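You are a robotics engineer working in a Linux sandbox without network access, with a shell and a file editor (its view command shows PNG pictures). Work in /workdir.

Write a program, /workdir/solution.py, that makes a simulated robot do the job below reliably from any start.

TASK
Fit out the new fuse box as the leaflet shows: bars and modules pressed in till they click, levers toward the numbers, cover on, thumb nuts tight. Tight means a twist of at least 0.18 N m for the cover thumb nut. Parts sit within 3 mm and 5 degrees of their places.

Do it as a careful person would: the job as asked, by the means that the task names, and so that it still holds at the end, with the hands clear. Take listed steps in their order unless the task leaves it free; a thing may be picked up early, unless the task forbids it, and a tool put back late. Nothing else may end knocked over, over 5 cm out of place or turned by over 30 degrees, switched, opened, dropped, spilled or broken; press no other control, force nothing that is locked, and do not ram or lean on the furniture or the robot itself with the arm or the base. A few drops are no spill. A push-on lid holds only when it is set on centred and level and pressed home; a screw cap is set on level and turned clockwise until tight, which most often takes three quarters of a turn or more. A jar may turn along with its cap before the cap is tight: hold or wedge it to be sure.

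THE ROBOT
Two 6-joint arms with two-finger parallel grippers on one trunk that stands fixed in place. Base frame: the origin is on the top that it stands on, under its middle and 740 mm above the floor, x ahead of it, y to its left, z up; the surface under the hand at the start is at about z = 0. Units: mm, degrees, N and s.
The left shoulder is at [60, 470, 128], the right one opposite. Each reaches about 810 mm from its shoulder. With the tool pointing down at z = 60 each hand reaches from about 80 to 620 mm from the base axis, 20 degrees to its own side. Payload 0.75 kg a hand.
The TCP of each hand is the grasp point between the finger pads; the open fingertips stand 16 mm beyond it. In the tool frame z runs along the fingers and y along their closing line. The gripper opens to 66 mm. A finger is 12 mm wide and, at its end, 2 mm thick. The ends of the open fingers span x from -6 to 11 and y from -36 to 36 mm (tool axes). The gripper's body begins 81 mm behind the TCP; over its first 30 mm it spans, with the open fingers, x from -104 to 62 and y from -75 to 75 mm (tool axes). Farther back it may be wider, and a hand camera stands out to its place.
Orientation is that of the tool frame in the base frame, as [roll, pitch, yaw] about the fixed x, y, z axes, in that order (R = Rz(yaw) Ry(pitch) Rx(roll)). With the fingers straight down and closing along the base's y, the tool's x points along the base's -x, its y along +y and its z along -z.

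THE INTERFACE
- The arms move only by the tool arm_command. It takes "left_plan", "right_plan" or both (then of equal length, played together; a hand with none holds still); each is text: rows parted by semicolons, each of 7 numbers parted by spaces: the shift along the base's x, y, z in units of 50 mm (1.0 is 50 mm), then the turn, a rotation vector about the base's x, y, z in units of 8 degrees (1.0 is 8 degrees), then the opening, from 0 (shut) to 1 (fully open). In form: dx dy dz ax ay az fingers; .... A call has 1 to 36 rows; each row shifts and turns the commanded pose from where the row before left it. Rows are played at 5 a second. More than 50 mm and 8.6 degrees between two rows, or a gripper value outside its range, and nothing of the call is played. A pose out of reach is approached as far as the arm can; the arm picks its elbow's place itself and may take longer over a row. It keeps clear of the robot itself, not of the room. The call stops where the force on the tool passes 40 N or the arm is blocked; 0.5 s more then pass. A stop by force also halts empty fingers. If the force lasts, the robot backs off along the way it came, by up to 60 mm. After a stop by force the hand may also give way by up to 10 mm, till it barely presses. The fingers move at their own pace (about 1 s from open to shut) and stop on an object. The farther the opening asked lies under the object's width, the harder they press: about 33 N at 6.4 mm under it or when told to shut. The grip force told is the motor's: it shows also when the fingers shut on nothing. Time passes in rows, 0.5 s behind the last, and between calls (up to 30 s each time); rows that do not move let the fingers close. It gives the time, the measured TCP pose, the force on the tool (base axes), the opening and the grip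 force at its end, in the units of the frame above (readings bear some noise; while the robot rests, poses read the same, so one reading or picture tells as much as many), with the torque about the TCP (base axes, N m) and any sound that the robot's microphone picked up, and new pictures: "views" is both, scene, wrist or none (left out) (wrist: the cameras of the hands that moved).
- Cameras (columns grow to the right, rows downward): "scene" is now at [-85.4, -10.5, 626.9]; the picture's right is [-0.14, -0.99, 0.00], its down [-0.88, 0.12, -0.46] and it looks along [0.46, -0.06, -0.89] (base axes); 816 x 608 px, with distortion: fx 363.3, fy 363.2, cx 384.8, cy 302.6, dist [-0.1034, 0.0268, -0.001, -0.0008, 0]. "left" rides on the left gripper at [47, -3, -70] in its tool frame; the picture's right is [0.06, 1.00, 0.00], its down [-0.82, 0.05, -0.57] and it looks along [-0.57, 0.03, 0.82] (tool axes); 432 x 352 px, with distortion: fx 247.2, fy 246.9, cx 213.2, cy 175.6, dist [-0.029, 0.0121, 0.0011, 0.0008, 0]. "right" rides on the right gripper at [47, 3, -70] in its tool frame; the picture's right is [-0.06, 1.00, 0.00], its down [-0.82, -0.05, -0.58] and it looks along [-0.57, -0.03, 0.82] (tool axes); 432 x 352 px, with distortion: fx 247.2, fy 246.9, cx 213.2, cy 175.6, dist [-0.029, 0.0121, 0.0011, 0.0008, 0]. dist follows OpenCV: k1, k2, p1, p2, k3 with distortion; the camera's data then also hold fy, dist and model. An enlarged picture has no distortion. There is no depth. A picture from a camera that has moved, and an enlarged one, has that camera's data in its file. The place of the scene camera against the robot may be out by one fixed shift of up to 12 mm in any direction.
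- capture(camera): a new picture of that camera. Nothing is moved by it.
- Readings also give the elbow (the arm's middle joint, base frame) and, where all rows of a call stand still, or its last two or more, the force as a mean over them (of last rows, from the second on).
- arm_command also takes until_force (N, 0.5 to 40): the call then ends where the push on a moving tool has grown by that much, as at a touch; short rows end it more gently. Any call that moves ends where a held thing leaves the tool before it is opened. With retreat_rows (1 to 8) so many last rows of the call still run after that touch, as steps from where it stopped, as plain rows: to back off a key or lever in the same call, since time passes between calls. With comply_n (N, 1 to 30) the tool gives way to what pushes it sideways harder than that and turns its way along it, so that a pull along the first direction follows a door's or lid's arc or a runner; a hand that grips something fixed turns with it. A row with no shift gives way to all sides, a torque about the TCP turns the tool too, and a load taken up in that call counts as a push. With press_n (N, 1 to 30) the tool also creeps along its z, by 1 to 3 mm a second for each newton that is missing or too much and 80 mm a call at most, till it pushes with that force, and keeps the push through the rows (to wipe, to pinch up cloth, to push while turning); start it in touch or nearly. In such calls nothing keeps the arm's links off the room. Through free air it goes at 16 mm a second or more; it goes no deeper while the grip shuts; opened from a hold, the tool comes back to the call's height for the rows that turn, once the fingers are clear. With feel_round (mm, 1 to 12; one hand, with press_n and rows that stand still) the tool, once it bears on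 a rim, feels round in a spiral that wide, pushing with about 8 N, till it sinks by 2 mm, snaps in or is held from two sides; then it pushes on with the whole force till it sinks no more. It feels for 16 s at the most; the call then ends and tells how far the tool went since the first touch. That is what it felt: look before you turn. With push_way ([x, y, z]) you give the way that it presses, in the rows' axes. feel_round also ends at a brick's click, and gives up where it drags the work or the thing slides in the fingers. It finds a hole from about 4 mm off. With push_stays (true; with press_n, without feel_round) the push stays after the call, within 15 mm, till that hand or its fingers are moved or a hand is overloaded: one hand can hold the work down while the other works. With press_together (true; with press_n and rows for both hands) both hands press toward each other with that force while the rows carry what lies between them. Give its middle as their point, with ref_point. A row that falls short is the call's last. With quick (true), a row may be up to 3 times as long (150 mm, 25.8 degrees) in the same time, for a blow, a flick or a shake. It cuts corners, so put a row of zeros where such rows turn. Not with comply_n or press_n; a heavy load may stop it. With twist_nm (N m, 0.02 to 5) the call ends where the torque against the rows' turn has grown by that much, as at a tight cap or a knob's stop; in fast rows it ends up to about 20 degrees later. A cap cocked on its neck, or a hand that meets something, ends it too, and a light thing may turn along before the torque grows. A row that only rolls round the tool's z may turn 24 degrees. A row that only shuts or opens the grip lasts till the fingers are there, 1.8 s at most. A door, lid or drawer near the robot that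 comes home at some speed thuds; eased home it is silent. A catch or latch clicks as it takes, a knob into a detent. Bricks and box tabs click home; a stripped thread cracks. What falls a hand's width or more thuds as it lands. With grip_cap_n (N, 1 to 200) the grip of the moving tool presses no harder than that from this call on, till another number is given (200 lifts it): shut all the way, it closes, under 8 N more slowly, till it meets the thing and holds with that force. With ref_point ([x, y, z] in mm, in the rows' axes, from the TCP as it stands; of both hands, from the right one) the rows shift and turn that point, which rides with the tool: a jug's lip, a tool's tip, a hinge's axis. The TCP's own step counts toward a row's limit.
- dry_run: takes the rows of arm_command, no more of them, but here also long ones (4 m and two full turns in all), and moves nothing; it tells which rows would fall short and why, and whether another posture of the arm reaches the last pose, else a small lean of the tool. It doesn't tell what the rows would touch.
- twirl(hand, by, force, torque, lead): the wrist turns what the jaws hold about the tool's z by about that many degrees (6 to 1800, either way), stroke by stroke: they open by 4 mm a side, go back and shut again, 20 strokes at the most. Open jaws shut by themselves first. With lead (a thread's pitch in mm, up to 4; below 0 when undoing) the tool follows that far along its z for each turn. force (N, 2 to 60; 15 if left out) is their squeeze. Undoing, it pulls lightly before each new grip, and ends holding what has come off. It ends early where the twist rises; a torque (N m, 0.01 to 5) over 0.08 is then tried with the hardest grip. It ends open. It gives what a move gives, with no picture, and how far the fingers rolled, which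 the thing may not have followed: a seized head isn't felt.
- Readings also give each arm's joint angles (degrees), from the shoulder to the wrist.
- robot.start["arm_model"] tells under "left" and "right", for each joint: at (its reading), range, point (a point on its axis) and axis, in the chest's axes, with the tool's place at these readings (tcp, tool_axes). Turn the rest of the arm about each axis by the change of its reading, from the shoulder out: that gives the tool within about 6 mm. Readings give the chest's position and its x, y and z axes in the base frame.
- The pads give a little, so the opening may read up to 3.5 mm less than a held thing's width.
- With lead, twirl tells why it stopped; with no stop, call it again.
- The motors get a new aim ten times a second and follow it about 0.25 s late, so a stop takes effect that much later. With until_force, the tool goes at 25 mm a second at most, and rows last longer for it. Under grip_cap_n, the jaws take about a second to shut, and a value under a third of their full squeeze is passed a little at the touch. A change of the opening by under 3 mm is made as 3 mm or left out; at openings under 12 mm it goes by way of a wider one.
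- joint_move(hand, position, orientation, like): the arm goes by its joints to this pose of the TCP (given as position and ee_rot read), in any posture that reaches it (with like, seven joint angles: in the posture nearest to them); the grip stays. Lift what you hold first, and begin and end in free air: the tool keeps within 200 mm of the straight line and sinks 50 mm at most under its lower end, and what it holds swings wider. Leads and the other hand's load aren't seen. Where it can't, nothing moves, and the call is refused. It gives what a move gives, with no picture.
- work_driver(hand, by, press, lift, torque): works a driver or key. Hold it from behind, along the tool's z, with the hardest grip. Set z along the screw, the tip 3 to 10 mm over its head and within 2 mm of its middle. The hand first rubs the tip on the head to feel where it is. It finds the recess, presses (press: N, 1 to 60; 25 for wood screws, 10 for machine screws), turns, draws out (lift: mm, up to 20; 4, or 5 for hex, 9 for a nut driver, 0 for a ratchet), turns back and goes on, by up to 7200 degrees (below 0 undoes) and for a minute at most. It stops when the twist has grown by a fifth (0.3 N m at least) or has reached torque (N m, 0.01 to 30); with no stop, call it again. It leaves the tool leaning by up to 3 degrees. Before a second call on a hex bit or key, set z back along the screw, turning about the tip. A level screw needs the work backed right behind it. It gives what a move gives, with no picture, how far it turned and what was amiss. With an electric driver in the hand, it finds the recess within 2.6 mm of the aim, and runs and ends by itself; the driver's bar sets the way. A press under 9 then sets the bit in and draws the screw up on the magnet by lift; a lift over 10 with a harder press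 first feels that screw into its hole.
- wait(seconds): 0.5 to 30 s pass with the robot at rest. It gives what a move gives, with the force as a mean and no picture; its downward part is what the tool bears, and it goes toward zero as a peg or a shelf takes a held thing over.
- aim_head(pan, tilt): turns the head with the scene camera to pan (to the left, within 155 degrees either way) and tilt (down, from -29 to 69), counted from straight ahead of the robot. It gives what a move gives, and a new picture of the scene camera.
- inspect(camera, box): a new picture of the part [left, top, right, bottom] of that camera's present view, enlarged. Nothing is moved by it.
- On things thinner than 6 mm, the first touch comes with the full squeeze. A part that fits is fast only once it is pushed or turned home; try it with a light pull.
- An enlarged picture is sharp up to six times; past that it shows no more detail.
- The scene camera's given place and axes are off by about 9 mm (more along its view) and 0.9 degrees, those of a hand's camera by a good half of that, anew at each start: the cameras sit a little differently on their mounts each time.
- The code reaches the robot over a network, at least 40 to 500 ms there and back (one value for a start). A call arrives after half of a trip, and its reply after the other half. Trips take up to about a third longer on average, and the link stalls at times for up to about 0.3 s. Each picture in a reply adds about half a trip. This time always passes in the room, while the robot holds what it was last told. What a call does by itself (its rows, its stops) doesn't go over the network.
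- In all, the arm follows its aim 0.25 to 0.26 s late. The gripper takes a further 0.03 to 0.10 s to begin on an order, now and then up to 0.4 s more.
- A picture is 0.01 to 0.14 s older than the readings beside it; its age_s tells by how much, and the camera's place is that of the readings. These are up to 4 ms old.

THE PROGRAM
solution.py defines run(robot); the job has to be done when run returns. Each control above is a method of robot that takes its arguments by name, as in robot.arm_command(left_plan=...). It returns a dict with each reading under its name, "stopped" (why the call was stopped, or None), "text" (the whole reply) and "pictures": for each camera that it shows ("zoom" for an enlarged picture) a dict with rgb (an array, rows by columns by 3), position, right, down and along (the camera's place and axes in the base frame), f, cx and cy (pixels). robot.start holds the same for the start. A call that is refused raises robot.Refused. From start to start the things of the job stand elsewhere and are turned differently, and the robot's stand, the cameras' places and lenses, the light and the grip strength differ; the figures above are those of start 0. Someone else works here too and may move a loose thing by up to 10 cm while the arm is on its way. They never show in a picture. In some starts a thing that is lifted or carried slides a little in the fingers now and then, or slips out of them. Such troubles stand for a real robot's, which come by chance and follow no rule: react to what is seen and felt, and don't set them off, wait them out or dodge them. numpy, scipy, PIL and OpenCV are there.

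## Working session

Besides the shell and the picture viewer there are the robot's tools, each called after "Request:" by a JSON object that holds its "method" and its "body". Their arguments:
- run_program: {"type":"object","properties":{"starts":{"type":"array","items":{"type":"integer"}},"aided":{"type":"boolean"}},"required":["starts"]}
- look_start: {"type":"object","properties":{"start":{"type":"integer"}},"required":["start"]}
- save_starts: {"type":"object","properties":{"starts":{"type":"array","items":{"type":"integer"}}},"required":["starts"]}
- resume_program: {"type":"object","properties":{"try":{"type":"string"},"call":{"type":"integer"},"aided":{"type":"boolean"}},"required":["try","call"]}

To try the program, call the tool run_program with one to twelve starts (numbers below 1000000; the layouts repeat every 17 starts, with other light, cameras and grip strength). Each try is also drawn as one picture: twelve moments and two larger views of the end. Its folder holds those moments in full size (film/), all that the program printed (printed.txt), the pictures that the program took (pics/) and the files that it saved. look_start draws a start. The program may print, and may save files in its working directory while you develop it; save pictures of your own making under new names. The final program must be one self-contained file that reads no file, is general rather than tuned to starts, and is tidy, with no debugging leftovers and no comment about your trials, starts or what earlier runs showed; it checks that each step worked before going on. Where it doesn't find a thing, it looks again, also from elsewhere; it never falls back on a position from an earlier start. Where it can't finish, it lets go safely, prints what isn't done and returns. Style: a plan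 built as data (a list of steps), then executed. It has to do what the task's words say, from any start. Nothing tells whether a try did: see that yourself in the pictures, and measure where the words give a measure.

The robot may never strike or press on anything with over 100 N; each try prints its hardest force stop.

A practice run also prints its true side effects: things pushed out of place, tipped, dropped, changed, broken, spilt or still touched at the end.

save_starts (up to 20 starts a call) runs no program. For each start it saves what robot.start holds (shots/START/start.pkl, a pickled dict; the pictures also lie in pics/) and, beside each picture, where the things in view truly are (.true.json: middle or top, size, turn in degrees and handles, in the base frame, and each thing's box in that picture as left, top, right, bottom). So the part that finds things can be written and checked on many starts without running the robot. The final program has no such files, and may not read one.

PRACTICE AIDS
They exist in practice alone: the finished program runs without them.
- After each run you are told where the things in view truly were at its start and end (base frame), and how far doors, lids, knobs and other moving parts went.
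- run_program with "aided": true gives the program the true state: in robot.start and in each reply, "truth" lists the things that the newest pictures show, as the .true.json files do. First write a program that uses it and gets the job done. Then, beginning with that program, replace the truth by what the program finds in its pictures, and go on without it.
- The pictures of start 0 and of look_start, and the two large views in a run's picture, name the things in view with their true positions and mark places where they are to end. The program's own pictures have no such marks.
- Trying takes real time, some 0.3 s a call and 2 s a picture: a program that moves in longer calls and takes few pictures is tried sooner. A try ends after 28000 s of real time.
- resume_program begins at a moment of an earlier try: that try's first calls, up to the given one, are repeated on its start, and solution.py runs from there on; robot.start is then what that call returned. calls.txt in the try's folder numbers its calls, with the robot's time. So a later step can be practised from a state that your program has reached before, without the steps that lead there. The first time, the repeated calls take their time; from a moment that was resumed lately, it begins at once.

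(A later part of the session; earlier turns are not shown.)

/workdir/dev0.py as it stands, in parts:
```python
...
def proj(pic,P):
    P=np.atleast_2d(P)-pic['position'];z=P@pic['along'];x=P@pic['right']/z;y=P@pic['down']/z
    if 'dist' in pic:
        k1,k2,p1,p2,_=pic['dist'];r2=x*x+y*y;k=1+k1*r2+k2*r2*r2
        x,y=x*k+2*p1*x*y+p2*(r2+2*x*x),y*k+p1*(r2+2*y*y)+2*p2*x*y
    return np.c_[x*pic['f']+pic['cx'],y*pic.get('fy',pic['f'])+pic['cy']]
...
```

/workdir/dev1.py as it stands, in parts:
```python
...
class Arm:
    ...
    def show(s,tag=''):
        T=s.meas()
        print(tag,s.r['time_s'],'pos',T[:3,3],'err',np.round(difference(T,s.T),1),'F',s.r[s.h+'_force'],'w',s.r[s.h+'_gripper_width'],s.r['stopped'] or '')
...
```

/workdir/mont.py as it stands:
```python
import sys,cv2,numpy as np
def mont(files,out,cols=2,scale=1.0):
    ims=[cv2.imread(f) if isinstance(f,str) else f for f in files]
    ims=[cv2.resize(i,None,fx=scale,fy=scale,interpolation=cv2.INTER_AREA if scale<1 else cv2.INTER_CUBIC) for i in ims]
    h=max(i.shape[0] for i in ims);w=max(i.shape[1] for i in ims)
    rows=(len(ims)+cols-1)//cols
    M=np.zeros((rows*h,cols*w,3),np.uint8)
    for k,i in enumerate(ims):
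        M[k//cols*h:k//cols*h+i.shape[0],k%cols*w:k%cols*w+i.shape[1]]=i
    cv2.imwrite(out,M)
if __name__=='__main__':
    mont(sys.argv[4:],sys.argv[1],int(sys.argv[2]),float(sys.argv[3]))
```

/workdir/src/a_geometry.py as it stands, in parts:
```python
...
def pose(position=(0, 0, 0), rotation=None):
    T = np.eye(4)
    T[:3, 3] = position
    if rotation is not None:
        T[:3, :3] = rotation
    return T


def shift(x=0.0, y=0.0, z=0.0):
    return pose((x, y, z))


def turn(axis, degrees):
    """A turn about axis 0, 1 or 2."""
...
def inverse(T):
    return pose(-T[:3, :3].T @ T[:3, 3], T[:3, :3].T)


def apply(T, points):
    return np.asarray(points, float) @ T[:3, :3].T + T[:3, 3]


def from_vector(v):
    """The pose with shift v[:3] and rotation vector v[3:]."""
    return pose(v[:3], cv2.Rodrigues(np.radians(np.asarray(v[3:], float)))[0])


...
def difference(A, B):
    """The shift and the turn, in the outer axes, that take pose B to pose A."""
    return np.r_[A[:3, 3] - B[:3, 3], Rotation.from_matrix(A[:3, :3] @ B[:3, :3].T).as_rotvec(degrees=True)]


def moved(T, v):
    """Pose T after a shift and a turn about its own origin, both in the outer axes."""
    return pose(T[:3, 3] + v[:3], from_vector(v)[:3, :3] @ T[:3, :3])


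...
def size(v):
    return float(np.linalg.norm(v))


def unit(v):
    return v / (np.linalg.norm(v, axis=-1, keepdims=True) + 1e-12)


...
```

View /workdir/view/a.png

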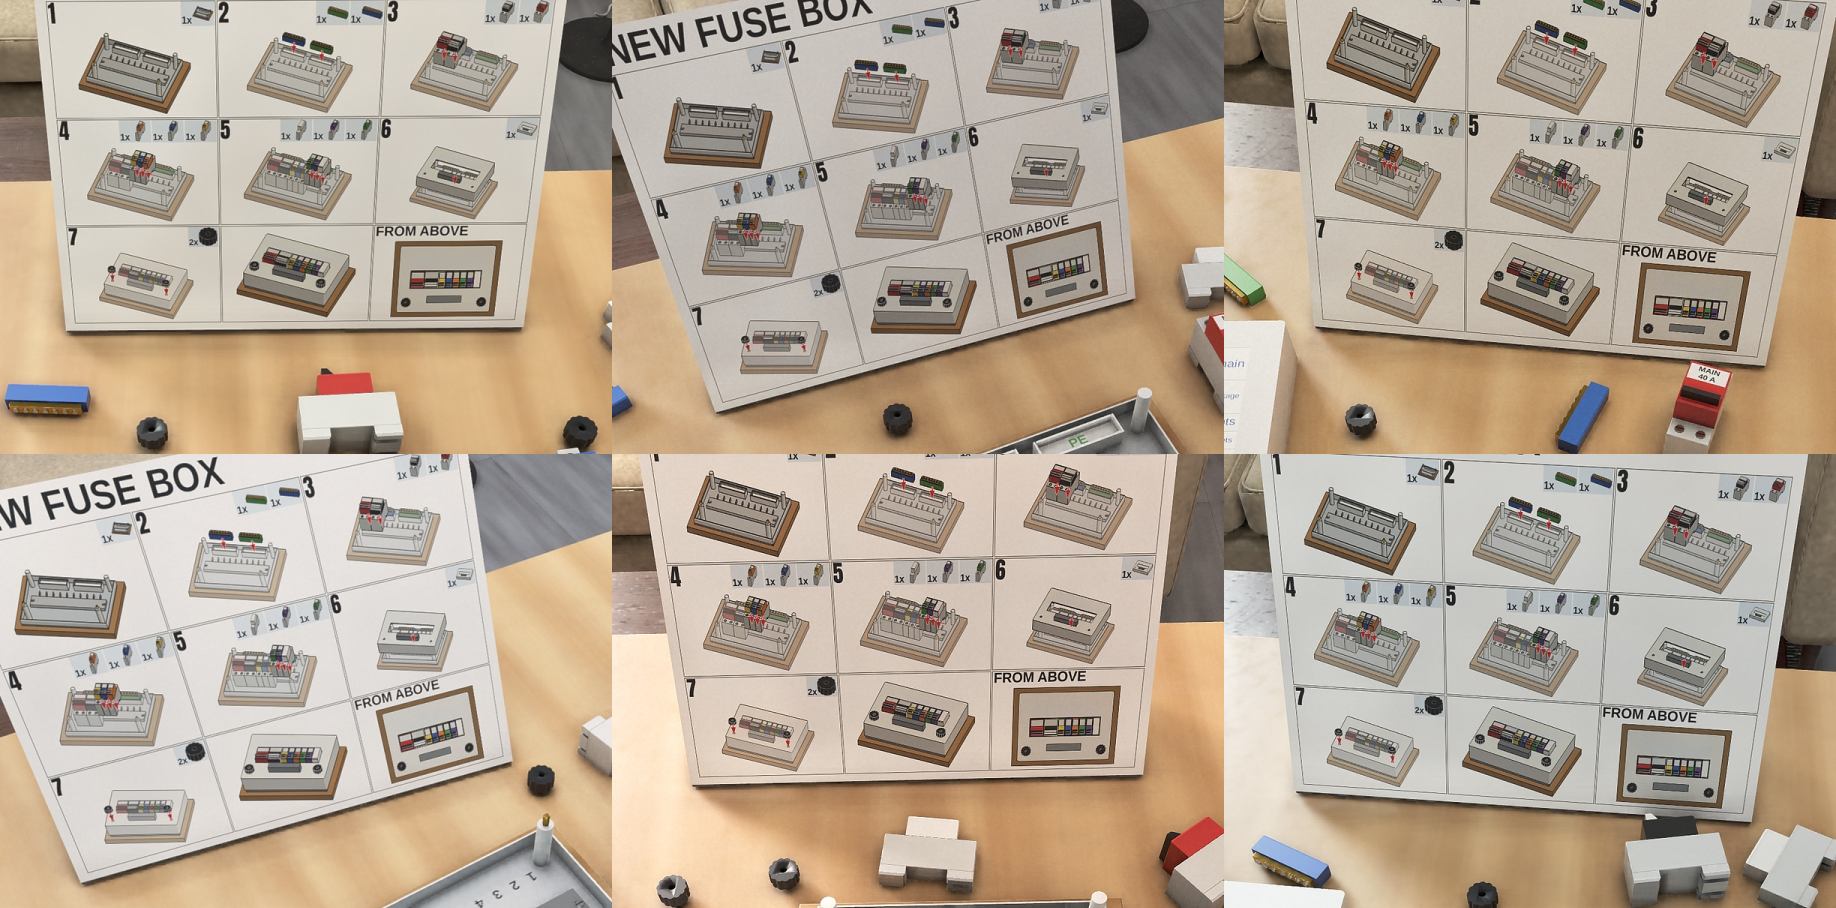

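```bash
cd /workdir; cat > dev2.py <<'EOF'
from dev1 import *
import glob
from mont import mont
def load(s): return pickle.load(open(glob.glob(f'/workdir/runs/00[67]_start{s}')[0]+'/log.pkl','rb'))
def ortho(pic,T,xr,yr,z,res=4,grid=10):
    xs=np.arange(xr[0],xr[1],1/res);ys=np.arange(yr[1],yr[0],-1/res)
    X,Y=np.meshgrid(xs,ys);P=apply(T,np.c_[X.ravel(),Y.ravel(),np.full(X.size,z)])
    uv=proj(pic,P).astype(np.float32).reshape(X.shape+(2,))
    im=cv2.remap(pic['rgb'][:,:,::-1].copy(),uv[...,0],uv[...,1],cv2.INTER_CUBIC)
    o=im.copy()
    for x in np.arange(np.ceil(xr[0]/grid)*grid,xr[1],grid):
        u=int(round((x-xr[0])*res));cv2.line(o,(u,0),(u,im.shape[0]),(0,0,255),1)
        if x%(2*grid)==0: cv2.putText(im,'%d'%x,(u+1,12),0,0.4,(255,0,0),1);cv2.putText(o,'%d'%x,(u+1,12),0,0.4,(255,0,0),1)
    for y in np.arange(np.ceil(yr[0]/grid)*grid,yr[1],grid):
        v=int(round((yr[1]-y)*res));cv2.line(o,(0,v),(im.shape[1],v),(0,0,255),1)
        if y%(2*grid)==0: cv2.putText(im,'%d'%y,(1,v-1),0,0.4,(255,0,0),1);cv2.putText(o,'%d'%y,(1,v-1),0,0.4,(255,0,0),1)
    return cv2.addWeighted(im,0.75,o,0.25,0)
EOF
python3 -c "
from dev2 import *
L=load(19);t,z=L['zoom'][0];print(t)
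cv2.imwrite('view/a.png',cv2.resize(z['rgb'][:,:,::-1],None,fx=2,fy=2,interpolation=cv2.INTER_CUBIC))
"
```

```text
{'name': 'fuse box base', 'centre': [246.0, -49.0, 42.0], 'size': [270.0, 196.0, 83.0], 'yaw': -83.0, 'tilt': 0, 'foot_top_z': [0.0, 83.0]}
```

View /workdir/view/a.png

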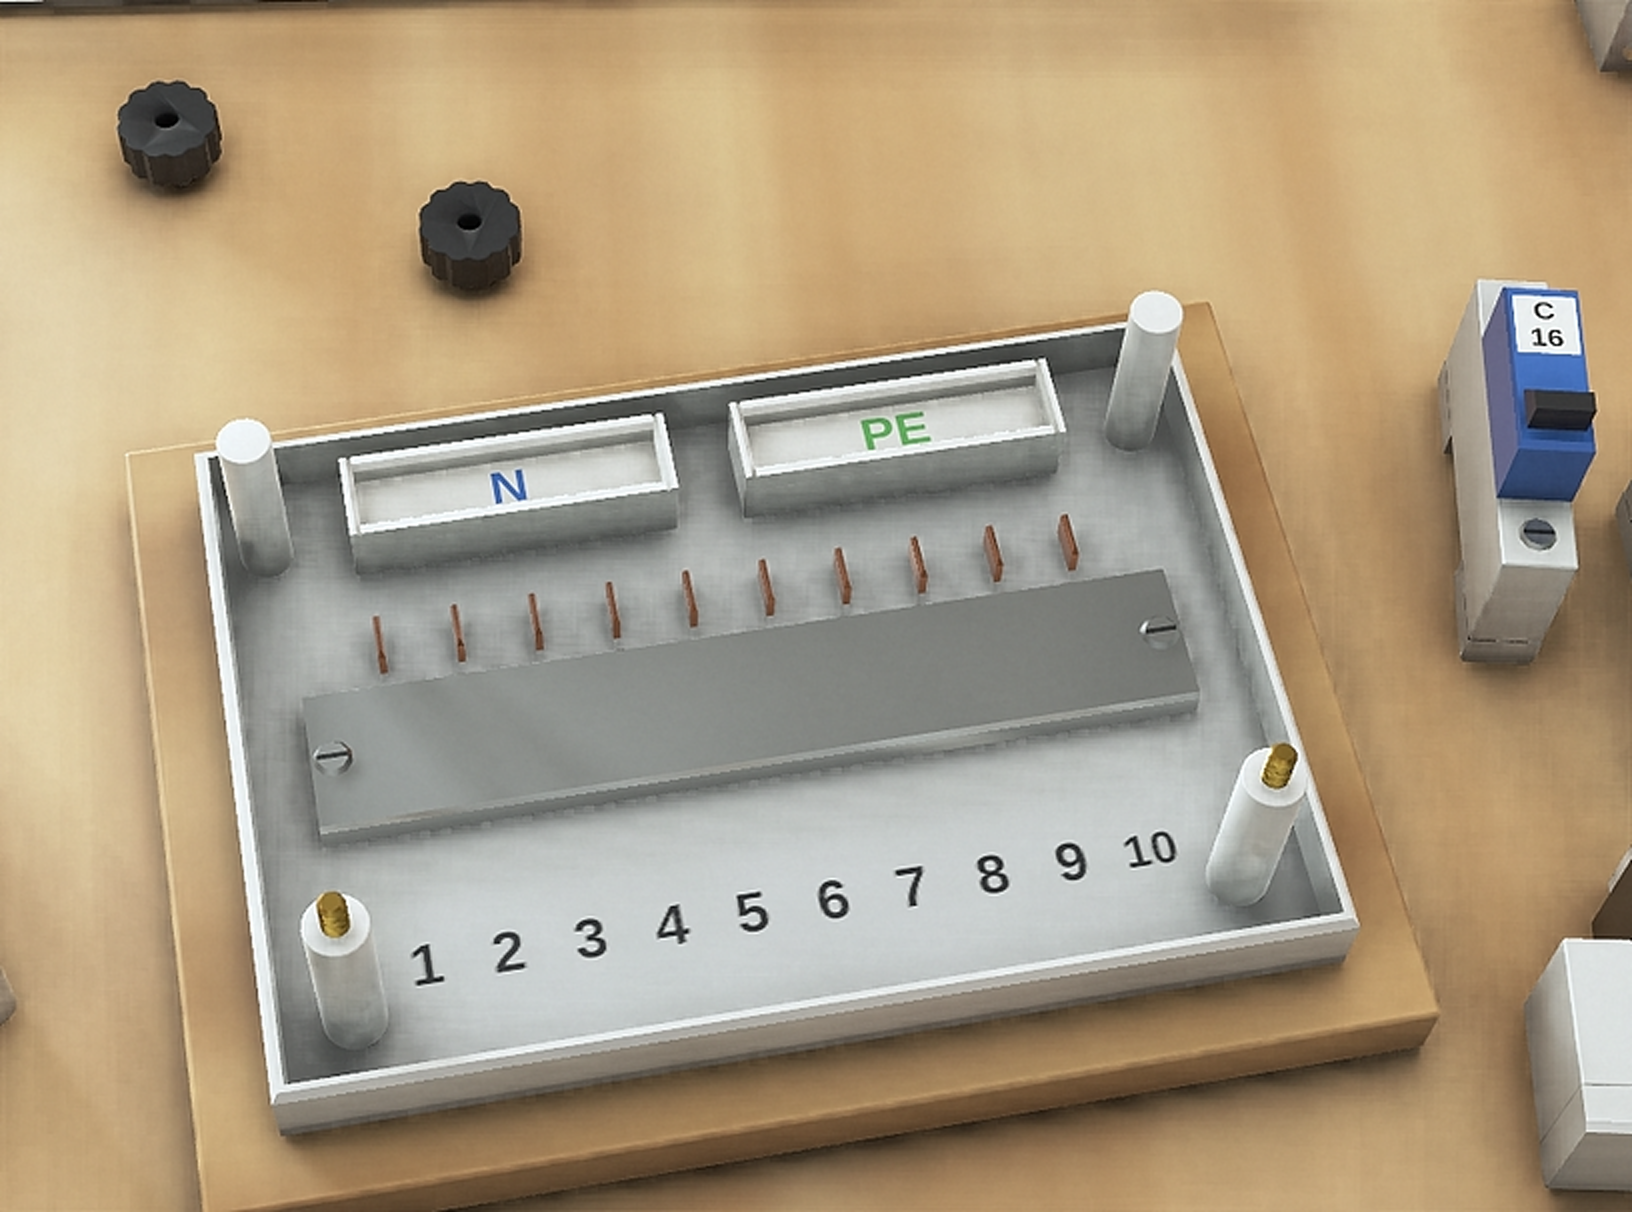

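```bash
cd /workdir; cat > t1.py <<'EOF'
from dev2 import *
L=load(19);t,z=L['zoom'][0]
P0=dict(hb=16,wx=120,wy=85,wz=30,px=105,py=72,pz=70,sx=105,sy=-62,sz=70,fz=19,rx=98,ry0=-17,ry1=18,rz=27,bx=81,by0=25,by1=35,bz=29,h0=8,h1=84,hy0=55,hy1=75,hz=33,st=83)
def pts(p):
    g=type('G',(),p)
    return [((-135,98,g.hb),(125,453)),((135,98,g.hb),(1210,302)),((135,-98,g.hb),(1438,1015)),((135,-98,0),(1422,1046)),
    ((-g.wx,g.wy,g.wz),(196,453)),((-g.wx,-g.wy,g.wz),(271,1102)),((g.wx,-g.wy,g.wz),(1358,922)),((-g.wx,-g.wy,g.hb),(280,1135)),((g.wx,-g.wy,g.hb),(1343,962)),
    ((-g.px,g.py,g.pz),(244,441)),((g.px,g.py,g.pz),(1155,312)),((-g.sx,g.sy,g.pz),(335,926)),((g.sx,g.sy,g.pz),(1274,777)),((-g.sx,g.sy,83),(331,903)),((g.sx,g.sy,83),(1283,752)),
    ((-g.px,g.py,g.fz),(266,555)),((g.px,g.py,g.fz),(1133,432)),((-g.sx,g.sy,g.fz),(356,1020)),((g.sx,g.sy,g.fz),(1238,880)),
    ((-g.rx,g.ry1,g.rz),(303,699)),((g.rx,g.ry1,g.rz),(1163,569)),((g.rx,g.ry0,g.rz),(1199,690)),((-g.rx,g.ry0,g.rz),(321,832)),((-g.rx,g.ry0,g.fz),(325,846)),((g.rx,g.ry0,g.fz),(1196,709)),
    ((-g.bx,g.by1,g.bz),(377,617)),((-g.bx,g.by0,g.bz),(381,650)),((-g.bx,g.by0,g.fz),(384,672)),((g.bx,g.by1,g.bz),(1064,514)),((g.bx,g.by0,g.bz),(1075,545)),((g.bx,g.by0,g.fz),(1072,569)),
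    ((-g.h1,g.hy1,g.hz),(339,459)),((-g.h0,g.hy1,g.hz),(663,413)),((-g.h0,g.hy0,g.hz),(678,484)),((-g.h1,g.hy0,g.hz),(351,536)),((-g.h1,g.hy0,g.fz),(358,572)),((-g.h0,g.hy0,g.fz),(675,525)),
    ((g.h0,g.hy1,g.hz),(729,403)),((g.h1,g.hy1,g.hz),(1046,359)),((g.h1,g.hy0,g.hz),(1067,430)),((g.h0,g.hy0,g.hz),(746,478)),((g.h0,g.hy0,g.fz),(746,516)),((g.h1,g.hy0,g.fz),(1057,470))]
T0=shift(246,-49,0)@turn(2,-83);K=list(P0)
def res(x):
    pp=pts(dict(zip(K,x[6:])));T=T0@from_vector(x[:6])
    return np.r_[(proj(z,apply(T,[a for a,b in pp]))-np.array([b for a,b in pp])/2).ravel(),x[3:6]*0.5,(x[6:]-list(P0.values()))*0.01]
s=least_squares(res,np.r_[np.zeros(6),list(P0.values())],loss='soft_l1')
print(s.x[:6].round(1),dict(zip(K,s.x[6:].round(1).tolist())),np.abs(s.fun).max())
ims=[]
for s,n in ((20,2),(24,3),(22,2),(22,3),(20,4),(22,4),(21,11),(25,11),(23,12)):
    t,z=load(s)['zoom'][n];print(t['name']);H,W=z['rgb'].shape[:2];ims.append(z['rgb'][130:-130,190:-190,::-1])
mont(ims,'view/a.png',3,1.4)
EOF
python3 t1.py
```

```text
[-15.4  -5.  -14.   -1.2   0.8  -0.1] {'hb': 17.7, 'wx': 117.3, 'wy': 82.0, 'wz': 37.3, 'px': 104.2, 'py': 59.3, 'pz': 72.0, 'sx': 98.1, 'sy': -61.2, 'sz': 70.0, 'fz': 24.0, 'rx': 100.0, 'ry0': -18.1, 'ry1': 15.4, 'rz': 31.5, 'bx': 81.0, 'by0': 23.7, 'by1': 32.7, 'bz': 33.8, 'h0': 8.1, 'h1': 84.3, 'hy0': 51.2, 'hy1': 72.1, 'hz': 40.9, 'st': 83.0} 1.8532105119347193
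neutral terminal bar
earth terminal bar
neutral terminal bar
earth terminal bar
main switch
main switch
blank module
blank module
cover thumb nut
```

View /workdir/view/a.png

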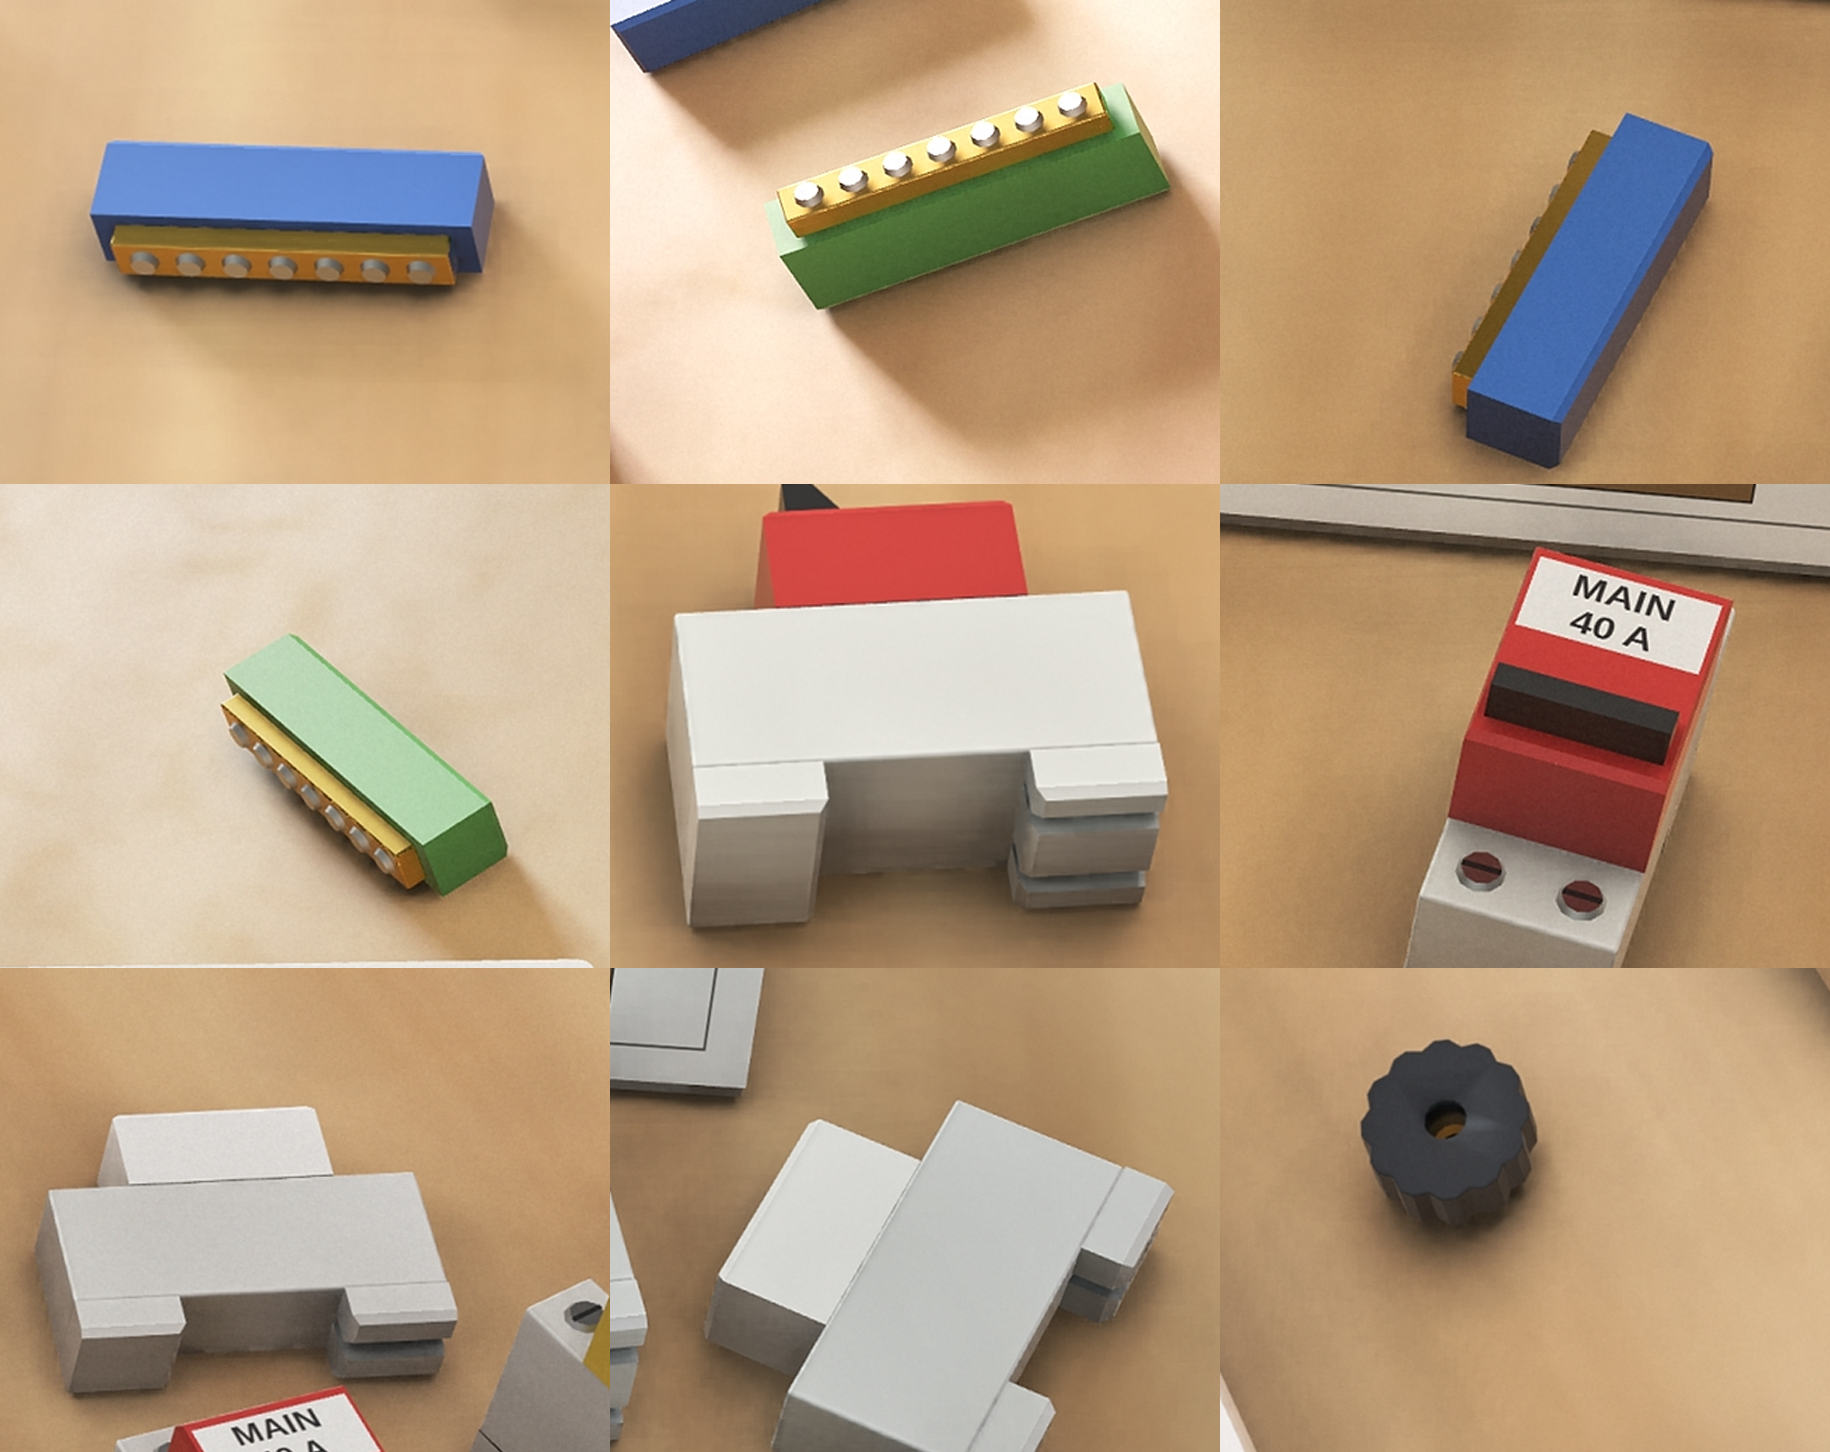

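```bash
cd /workdir; cat > src/b_shapes.py <<'EOF'


# ---------------------------------------------------------------------------
# Shapes: rigid things made of convex, coloured pieces
# ---------------------------------------------------------------------------

def loft(colour, *levels):
    """A convex piece through rectangles (x0, x1, y0, y1, z)."""
    return np.array([(x, y, z) for x0, x1, y0, y1, z in levels for x in (x0, x1) for y in (y0, y1)], float), colour


def block(colour, x0, x1, y0, y1, z0, z1):
    return loft(colour, (x0, x1, y0, y1, z0), (x0, x1, y0, y1, z1))


def rod(colour, x, y, radius, z0, z1, sides=18):
    angles = np.linspace(0, 2 * np.pi, sides, endpoint=False)
    return np.array([(x + radius * np.cos(a), y + radius * np.sin(a), z) for a in angles for z in (z0, z1)]), colour


class Shape:
    """Planes for ray casting, and samples of the edges and faces for matching with pictures."""

    def __init__(self, pieces, spacing=2.0):
        self.pieces = pieces
        self.vertices = np.vstack([v for v, _ in pieces])
        self.low, self.high = self.vertices.min(0), self.vertices.max(0)
        self.middle = (self.low + self.high) / 2
        planes, edges, first = [], [], 0
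        for index, (vertices, _) in enumerate(pieces):
            hull = ConvexHull(vertices)
            faces, face_of = np.unique(hull.equations.round(4) + 0.0, axis=0, return_inverse=True)
            planes.append(faces)
            for a, neighbours in enumerate(hull.neighbors):
                for b in neighbours:
                    if a < b and face_of[a] != face_of[b]:
                        i, j = np.intersect1d(hull.simplices[a], hull.simplices[b])
                        count = max(1, int(round(size(vertices[i] - vertices[j]) / spacing)))
                        edges += [(index, first + i, first + j, (k + 0.5) / count, *faces[face_of[a], :3],
                                   *faces[face_of[b], :3]) for k in range(count)]
            first += len(vertices)
        self.planes = np.vstack(planes).astype(np.float32)
        self.first_plane = np.cumsum([0] + [len(p) for p in planes[:-1]])
        self.colours = np.array([colour for _, colour in pieces])
        self.keep_real_edges(np.array(edges))

    def keep_real_edges(self, edges):
        """Drops edges that are buried, or where pieces of one colour merge into each other."""
        piece, i, j = edges[:, :3].astype(int).T
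        points = self.vertices[i] + edges[:, 3:4] * (self.vertices[j] - self.vertices[i])
        first, second = edges[:, 4:7], edges[:, 7:10]
        cosine = np.sum(first * second, 1, keepdims=True)
        on_first, on_second = unit(first * cosine - second), unit(second * cosine - first)
        over_first = self.piece_at(points + 0.3 * on_first + 0.05 * first)
        over_second = self.piece_at(points + 0.3 * on_second + 0.05 * second)
        other = np.maximum(over_first, over_second)
        keep = ((over_first < 0) | (over_second < 0)) & ((other < 0) | (self.colours[other] != self.colours[piece]))
        self.edge_source = edges[keep, 1:4]
        self.edge_points = points[keep]
        self.edge_ways = unit(self.vertices[j] - self.vertices[i])[keep]
        self.edge_normals = np.stack([first, second], 1)[keep]
        self.edge_sharp = cosine[keep, 0] < 0.9
        self.edge_colours = self.colours[piece[keep]]

    def gaps(self, points):
        """For each point and piece, how far the point lies outside it (negative inside)."""
        heights = np.asarray(points, np.float32) @ self.planes[:, :3].T + self.planes[:, 3]
        return np.maximum.reduceat(heights, self.first_plane, axis=1)

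    def piece_at(self, points):
        gaps = self.gaps(points)
        return np.where(gaps.min(1) < 0, gaps.argmin(1), -1)

    def cast(self, origin, rays):
        """Where rays first meet the shape, in ray lengths (inf for a miss), and which piece."""
        height = self.planes[:, :3] @ np.float32(origin) + self.planes[:, 3]
        rate = np.asarray(rays, np.float32) @ self.planes[:, :3].T
        rate[np.abs(rate) < 1e-6] = 1e-6
        reach = -height / rate
        enter = np.maximum.reduceat(np.where(rate < 0, reach, np.float32(0)), self.first_plane, axis=1)
        leave = np.minimum.reduceat(np.where(rate > 0, reach, np.float32(np.inf)), self.first_plane, axis=1)
        enter[enter >= leave] = np.inf
        return enter.min(1), enter.argmin(1)
EOF
cat > src/d_vision.py <<'EOF'


# ---------------------------------------------------------------------------
# Pictures, and fitting shapes to them
# ---------------------------------------------------------------------------

def camera_pose(picture):
    axes = np.column_stack([picture["right"], picture["down"], picture["along"]])
    return pose(picture["position"], Rotation.from_matrix(axes).as_matrix())


class View:
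    """An undistorted picture, with the best guess of where its camera was."""

    def __init__(self, picture, T=None):
        self.rgb = np.ascontiguousarray(picture["rgb"])
        self.height, self.width = self.rgb.shape[:2]
        self.f, self.centre = picture["f"], np.array([picture["cx"], picture["cy"]])
        self.T = camera_pose(picture) if T is None else T
        self.tone = cv2.GaussianBlur(np.log(self.rgb.astype(np.float32) + 40.0), (0, 0), 0.8)

    def project(self, points):
        local = (points - self.T[:3, 3]) @ self.T[:3, :3]
        return self.centre + self.f * local[..., :2] / np.maximum(local[..., 2:], 1.0)

    def rays(self, pixels):
        flat = (np.asarray(pixels, float) - self.centre) / self.f
        return np.concatenate([flat, np.ones(flat.shape[:-1] + (1,))], -1) @ self.T[:3, :3].T

    def on_plane(self, pixels, height):
        rays = self.rays(pixels)
        return self.T[:3, 3] + rays * (height - self.T[2, 3]) / np.minimum(rays[..., 2:], -1e-3)

    def shows(self, pixels, border=2):
        return np.all((pixels > border) & (pixels < np.array([self.width, self.height]) - 1 - border), -1)

    def hidden(self, points, things, slack=0.8):
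        """Which points lie behind any of the things, each a shape and its pose."""
        rays = points - self.T[:3, 3]
        limit = 1.0 - slack / np.linalg.norm(rays, axis=1)
        behind = np.zeros(len(points), bool)
        for shape, T in things:
            behind |= shape.cast(apply(inverse(T), self.T[:3, 3]), rays @ T[:3, :3])[0] < limit
        return behind


def sample(image, pixels):
    """Interpolated values of an image at an (n, m, 2) array of pixels."""
    return cv2.remap(image, pixels.astype(np.float32), None, cv2.INTER_LINEAR, borderMode=cv2.BORDER_REPLICATE)


def visible_edges(view, shape, T, others=(), most=900):
    """Indices of the shape's edge samples that the view should show."""
    eye = apply(inverse(T), view.T[:3, 3])
    facing = np.einsum("nij,nj->ni", shape.edge_normals, unit(eye - shape.edge_points))
    points = apply(T, shape.edge_points)
    outline = (facing.max(1) > 0) & (facing.min(1) <= 0)
    index = np.flatnonzero((outline | ((facing.min(1) > 0) & shape.edge_sharp)) & view.shows(view.project(points), 3))
    index = index[::1 + len(index) // (2 * most)]
    return index[~view.hidden(points[index], [(shape, T), *others])] if len(index) else index


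class EdgeSearch:
    """The contrast found across each visible edge sample, within `reach` pixels of where it is expected."""

    def __init__(self, view, shape, T, others, reach):
        self.view, self.index = view, visible_edges(view, shape, T, others)
        self.local = shape.edge_points[self.index]
        points = apply(T, self.local)
        self.pixels = view.project(points)
        along = unit(view.project(points + shape.edge_ways[self.index] @ T[:3, :3].T * 0.2) - self.pixels)
        self.normals = along[:, ::-1] * (1, -1)
        self.offsets, self.strengths = np.zeros((len(points), 1)), np.zeros((len(points), 1))
        if not len(points):
            return
        steps = np.arange(-reach - 2, reach + 2.01, 0.5)
        line = self.pixels[:, None] + steps[:, None] * self.normals[:, None]
        profile = sum(sample(view.tone, line + side * along[:, None]) for side in (-1.5, 0, 1.5)) / 3
        slope = np.linalg.norm(profile[:, 2:] - profile[:, :-2], axis=2)
        before, here, after = slope[:, :-4], slope[:, 2:-2], slope[:, 4:]
        peak = (here >= slope[:, 1:-3]) & (here > slope[:, 3:-1])
        self.offsets = steps[3:-3] + np.clip((after - before) / (2 * (2 * here - before - after) + 1e-6), -0.5, 0.5)
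        self.strengths = peak * here ** 2 / (here ** 2 + 0.04 ** 2)

    def match(self, T, spread):
        """Distances to the most likely edges, their weights, and the rates by a small move of the thing."""
        points = apply(T, self.local)
        now = np.sum((self.view.project(points) - self.pixels) * self.normals, 1)
        distance = self.offsets - now[:, None]
        weight = self.strengths * np.exp(-0.5 * (distance / spread) ** 2)
        best = (np.arange(len(points)), weight.argmax(1))
        local = (points - self.view.T[:3, 3]) @ self.view.T[:3, :3]
        rate = np.c_[self.normals, -np.sum(self.normals * local[:, :2], 1) / local[:, 2]] * self.view.f / local[:, 2:]
        rate = rate @ self.view.T[:3, :3].T
        return distance[best], weight[best], np.c_[rate, np.radians(np.cross(points - T[:3, 3], rate))]


class Fit:
    """A fitted pose, how well it is known, and the share of its edges that were found."""

    def __init__(self, T, information, quality, count):
        self.T, self.information, self.quality, self.count = T, information, quality, count


def fit_edges(views, shape, T, prior, others=(), reaches=(8, 4, 2), expected=None):
    """Moves the shape from T till its edges meet those of the views.

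    prior is the information matrix of the pose `expected` (T unless given)."""
    expected = T if expected is None else expected
    information, quality, count = np.zeros((6, 6)), 0.0, 0
    for reach in reaches:
        searches = [s for s in (EdgeSearch(v, shape, T, others, reach) for v in views) if len(s.index)]
        if not searches:
            return Fit(T, np.zeros((6, 6)), 0.0, 0)
        for spread in np.geomspace(reach / 1.5, max(reach / 4, 0.8), 4):
            distance, weight, rate = (np.concatenate(part) for part in zip(*(s.match(T, spread) for s in searches)))
            count = len(weight)
            scaled = weight / (0.3 * spread ** 2) / max(1.0, count / 80.0)
            information = rate.T @ (rate * scaled[:, None])
            pull = rate.T @ (scaled * distance) + prior @ difference(expected, T)
            T = moved(T, np.linalg.solve(information + prior, pull))
            quality = float(weight.mean())
    return Fit(T, information, quality, count)


def spreads(*sigmas, axes=None):
    """The information matrix for these standard errors of shift and turn, along the given axes."""
    R = np.kron(np.eye(2), np.eye(3) if axes is None else axes[:3, :3])
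    return R @ np.diag(1.0 / np.square(sigmas)) @ R.T
EOF
cat > dev3.py <<'EOF'
from dev2 import *
exec(open('/workdir/src/b_shapes.py').read())
exec(open('/workdir/src/d_vision.py').read())
def draw(view,things,scale=2,crop=None,others=()):
    im=cv2.resize(view.rgb[:,:,::-1],None,fx=scale,fy=scale,interpolation=cv2.INTER_CUBIC)
    for k,(sh,T) in enumerate(things):
        idx=visible_edges(view,sh,T,[t for t in things if t[1] is not T]+list(others),most=5000)
        uv=view.project(apply(T,sh.edge_points[idx]))
        for u,v in (uv+0.5)*scale-0.5: cv2.circle(im,(int(u*16),int(v*16)),12,[(255,0,255),(0,255,0),(255,128,0),(0,0,255)][k%4],-1,cv2.LINE_AA,4)
    if crop is not None:
        sh,T=things[0];uv=view.project(apply(T,sh.vertices))*scale;a=np.maximum(uv.min(0)-crop,0).astype(int);b=(uv.max(0)+crop).astype(int)
        im=im[a[1]:b[1],a[0]:b[0]]
    return im
def coarse(view,sh,T,R=40,others=()):
    idx=visible_edges(view,sh,T,others,300);P=apply(T,sh.edge_points[idx]);uv=view.project(P)
    al=unit(view.project(P+sh.edge_ways[idx]@T[:3,:3].T*0.2)-uv);n=al[:,::-1]*(1,-1)
    t=cv2.GaussianBlur(view.tone,(0,0),1.5);gx=cv2.Sobel(t,-1,1,0)/8;gy=cv2.Sobel(t,-1,0,1)/8
    S=np.stack(np.meshgrid(np.arange(-R,R+1,2),np.arange(-R,R+1,2)),-1).reshape(-1,2)
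    px=uv[:,None]+S;g=np.linalg.norm(sample(gx,px)*n[:,0,None,None]+sample(gy,px)*n[:,1,None,None],axis=2)
    sc=(g*g/(g*g+0.015**2)).mean(0);s=S[sc.argmax()]
    d=(P.mean(0)-view.T[:3,3])@view.T[:3,2]
    return pose(view.T[:3,:3]@np.r_[s*d/view.f,0])@T,sc.max()
def shapefit(build,P,views,Ts,priors,fixed=(),rounds=(6,4,3,2,2),spacing=1.5,psig=2.0):
    P=dict(P);K=[k for k in P if k not in fixed];exp=list(Ts);Ts=list(Ts);P0=dict(P)
    G=lambda p:type('G',(),p)
    for reach in rounds:
        sh=Shape(build(G(P)),spacing);i=sh.edge_source[:,0].astype(int);j=sh.edge_source[:,1].astype(int);t=sh.edge_source[:,2:3]
        dP=[]
        for k in K:
            V=np.vstack([v for v,_ in build(G({**P,k:P[k]+0.01}))]);dP.append((V[i]+t*(V[j]-V[i])-sh.edge_points)/0.01)
        dP=np.array(dP);S=[EdgeSearch(v,sh,T,(),reach) for v,T in zip(views,Ts)]
        for spread in np.geomspace(reach/1.5,max(reach/4,0.8),5):
            n=len(K);H=np.zeros((n+6*len(Ts),)*2);g=np.zeros(len(H));H[:n,:n]=np.eye(n)/psig**2;g[:n]=[(P0[k]-P[k])/psig**2 for k in K];Q=[]
            for m,(s,T) in enumerate(zip(S,Ts)):
                d,w,J=s.match(T,spread);Jp=np.einsum('knj,nj->nk',dP[:,s.index]@T[:3,:3].T,J[:,:3])
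                J=np.c_[Jp,J];ix=np.r_[:n,n+6*m:n+6*m+6];ww=w/spread**2/3;Q.append(w.mean())
                H[np.ix_(ix,ix)]+=J.T@(J*ww[:,None]);g[ix]+=J.T@(ww*d)
                H[np.ix_(ix[n:],ix[n:])]+=priors[m];g[ix[n:]]+=priors[m]@difference(exp[m],T)
            x=np.linalg.solve(H,g)
            for k,v in zip(K,x): P[k]+=v
            for m,s in enumerate(S):
                Ts[m]=moved(Ts[m],x[n+6*m:n+6*m+6]);s.local=s.local+np.einsum('k,knj->nj',x[:n],dP[:,s.index])
    sd=np.sqrt(np.diag(np.linalg.inv(H)))
    print(' '.join(f'{k}={P[k]:.2f}({s:.2f})' for k,s in zip(K,sd)));print('q',np.round(Q,2))
    return P,Ts,Shape(build(G(P)),spacing)
EOF
cat > t2.py <<'EOF'
from dev3 import *
P0=dict(hb=17.7,ex=135,ey=98,wx=117.3,wy=82,wz=37.3,wt=2.5,px=104.2,py=59.3,pz=71,sx=98.1,sy=-61.2,fz=23,rx=100,ry0=-18.1,ry1=15.9,rz=31.5,bx=81,by0=23.7,by1=32.7,bz=33.8,bt=0.8,h0=8.1,h1=84.3,hy0=51.2,hy1=72.1,hz=40.9,ht=2.5,hf=34,pr=6,sr=7,tr=3,st=83)
def build(g):
    p=[block('wood',-g.ex,g.ex,-g.ey,g.ey,0,g.hb),block('white',-g.wx,g.wx,-g.wy,g.wy,g.hb,g.fz)]
    def frame(x0,x1,y0,y1,t,z0,z1): return [block('white',x0,x1,y0,y0+t,z0,z1),block('white',x0,x1,y1-t,y1,z0,z1),block('white',x0,x0+t,y0+t,y1-t,z0,z1),block('white',x1-t,x1,y0+t,y1-t,z0,z1)]
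    p+=frame(-g.wx,g.wx,-g.wy,g.wy,g.wt,g.fz,g.wz)
    p+=[block('steel',-g.rx,g.rx,g.ry0,g.ry1,g.fz,g.rz)]
    for s in(-1,1):
        a,b=sorted((s*g.h0,s*g.h1));p+=frame(a,b,g.hy0,g.hy1,g.ht,g.hf,g.hz)+[block('white',a,b,g.hy0,g.hy1,g.fz,g.hf)]
        p+=[rod('white',s*g.px,g.py,g.pr,g.fz,g.pz),rod('white',s*g.sx,g.sy,g.sr,g.fz,g.pz),rod('brass',s*g.sx,g.sy,g.tr,g.pz,g.st,14)]
    for x in np.linspace(-g.bx,g.bx,10): p.append(block('copper',x-g.bt,x+g.bt,g.by0,g.by1,g.fz,g.bz))
    return p
sh=Shape(build(type('G',(),P0)),2)
views=[];Ts=[]
for s in range(17,27):
    t,z=load(s)['zoom'][0];v=View(z);T=shift(*t['centre'][:2],0)@turn(2,t['yaw'])
    T,sc=coarse(v,sh,T,70)
    f=fit_edges([v],sh,T,spreads(20,20,20,1.5,1.5,1.5),reaches=(14,10,7,4))
    print(s,round(sc,2),round(f.quality,2),difference(f.T,shift(*t['centre'][:2],0)@turn(2,t['yaw'])).round(1));views.append(v);Ts.append(f.T)
P,Ts,sh=shapefit(build,P0,views,Ts,[spreads(20,20,20,3,3,3)]*len(Ts),fixed=('ex',),rounds=(8,6,5,4,3,2,2),psig=1.5)
pickle.dump((P,Ts),open('basefit.pkl','wb'))
cv2.imwrite('view/a.png',draw(views[5],[(sh,Ts[5])],2.4,20))
EOF
time python3 t2.py
```

```text
17 0.76 0.7 [ -1.3   0.7 -16.3  -0.3   0.2   1.3]
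18 0.79 0.66 [  0.9  -3.  -20.1  -0.4   0.2  -0.2]
19 0.8 0.71 [ -6.6  15.  -14.1   0.7   0.7  -0.1]
20 0.87 0.51 [ 5.8  2.   2.9  0.  -1.9  0.2]
21 0.78 0.65 [ 12.4   0.  -19.   -0.4  -0.6   0.5]
22 0.8 0.64 [-5.3 -8.7  0.2  0.9  0.2 -0.1]
23 0.84 0.46 [15.3  8.9 -2.4 -0.6  0.4  0.6]
24 0.78 0.74 [22.5 -0.2 -5.5 -0.1 -0.7 -0.3]
25 0.82 0.72 [-15.3  -0.7  -0.1   0.2  -0.1  -0.1]
26 0.86 0.61 [ 0.2  4.9 -5.6  0.6  0.3  0.1]
hb=18.41(0.13) ey=97.44(0.04) wx=117.16(0.03) wy=82.13(0.04) wz=36.99(0.13) wt=2.25(0.03) px=104.01(0.04) py=60.01(0.06) pz=71.30(0.17) sx=98.14(0.04) sy=-60.17(0.05) fz=22.50(0.15) rx=100.31(0.07) ry0=-17.62(0.04) ry1=17.45(0.04) rz=28.83(0.14) bx=81.12(0.04) by0=24.10(0.06) by1=34.93(0.08) bz=30.23(0.17) bt=0.75(0.02) h0=7.92(0.05) h1=84.27(0.05) hy0=50.94(0.04) hy1=72.12(0.05) hz=41.09(0.13) ht=2.12(0.04) hf=34.00(1.50) pr=6.12(0.03) sr=7.12(0.03) tr=2.88(0.05) st=80.61(0.24)
q [0.79 0.76 0.78 0.77 0.76 0.69 0.43 0.79 0.79 0.75]
real	0m5.113s
user	0m8.028s
sys	0m0.700s
```

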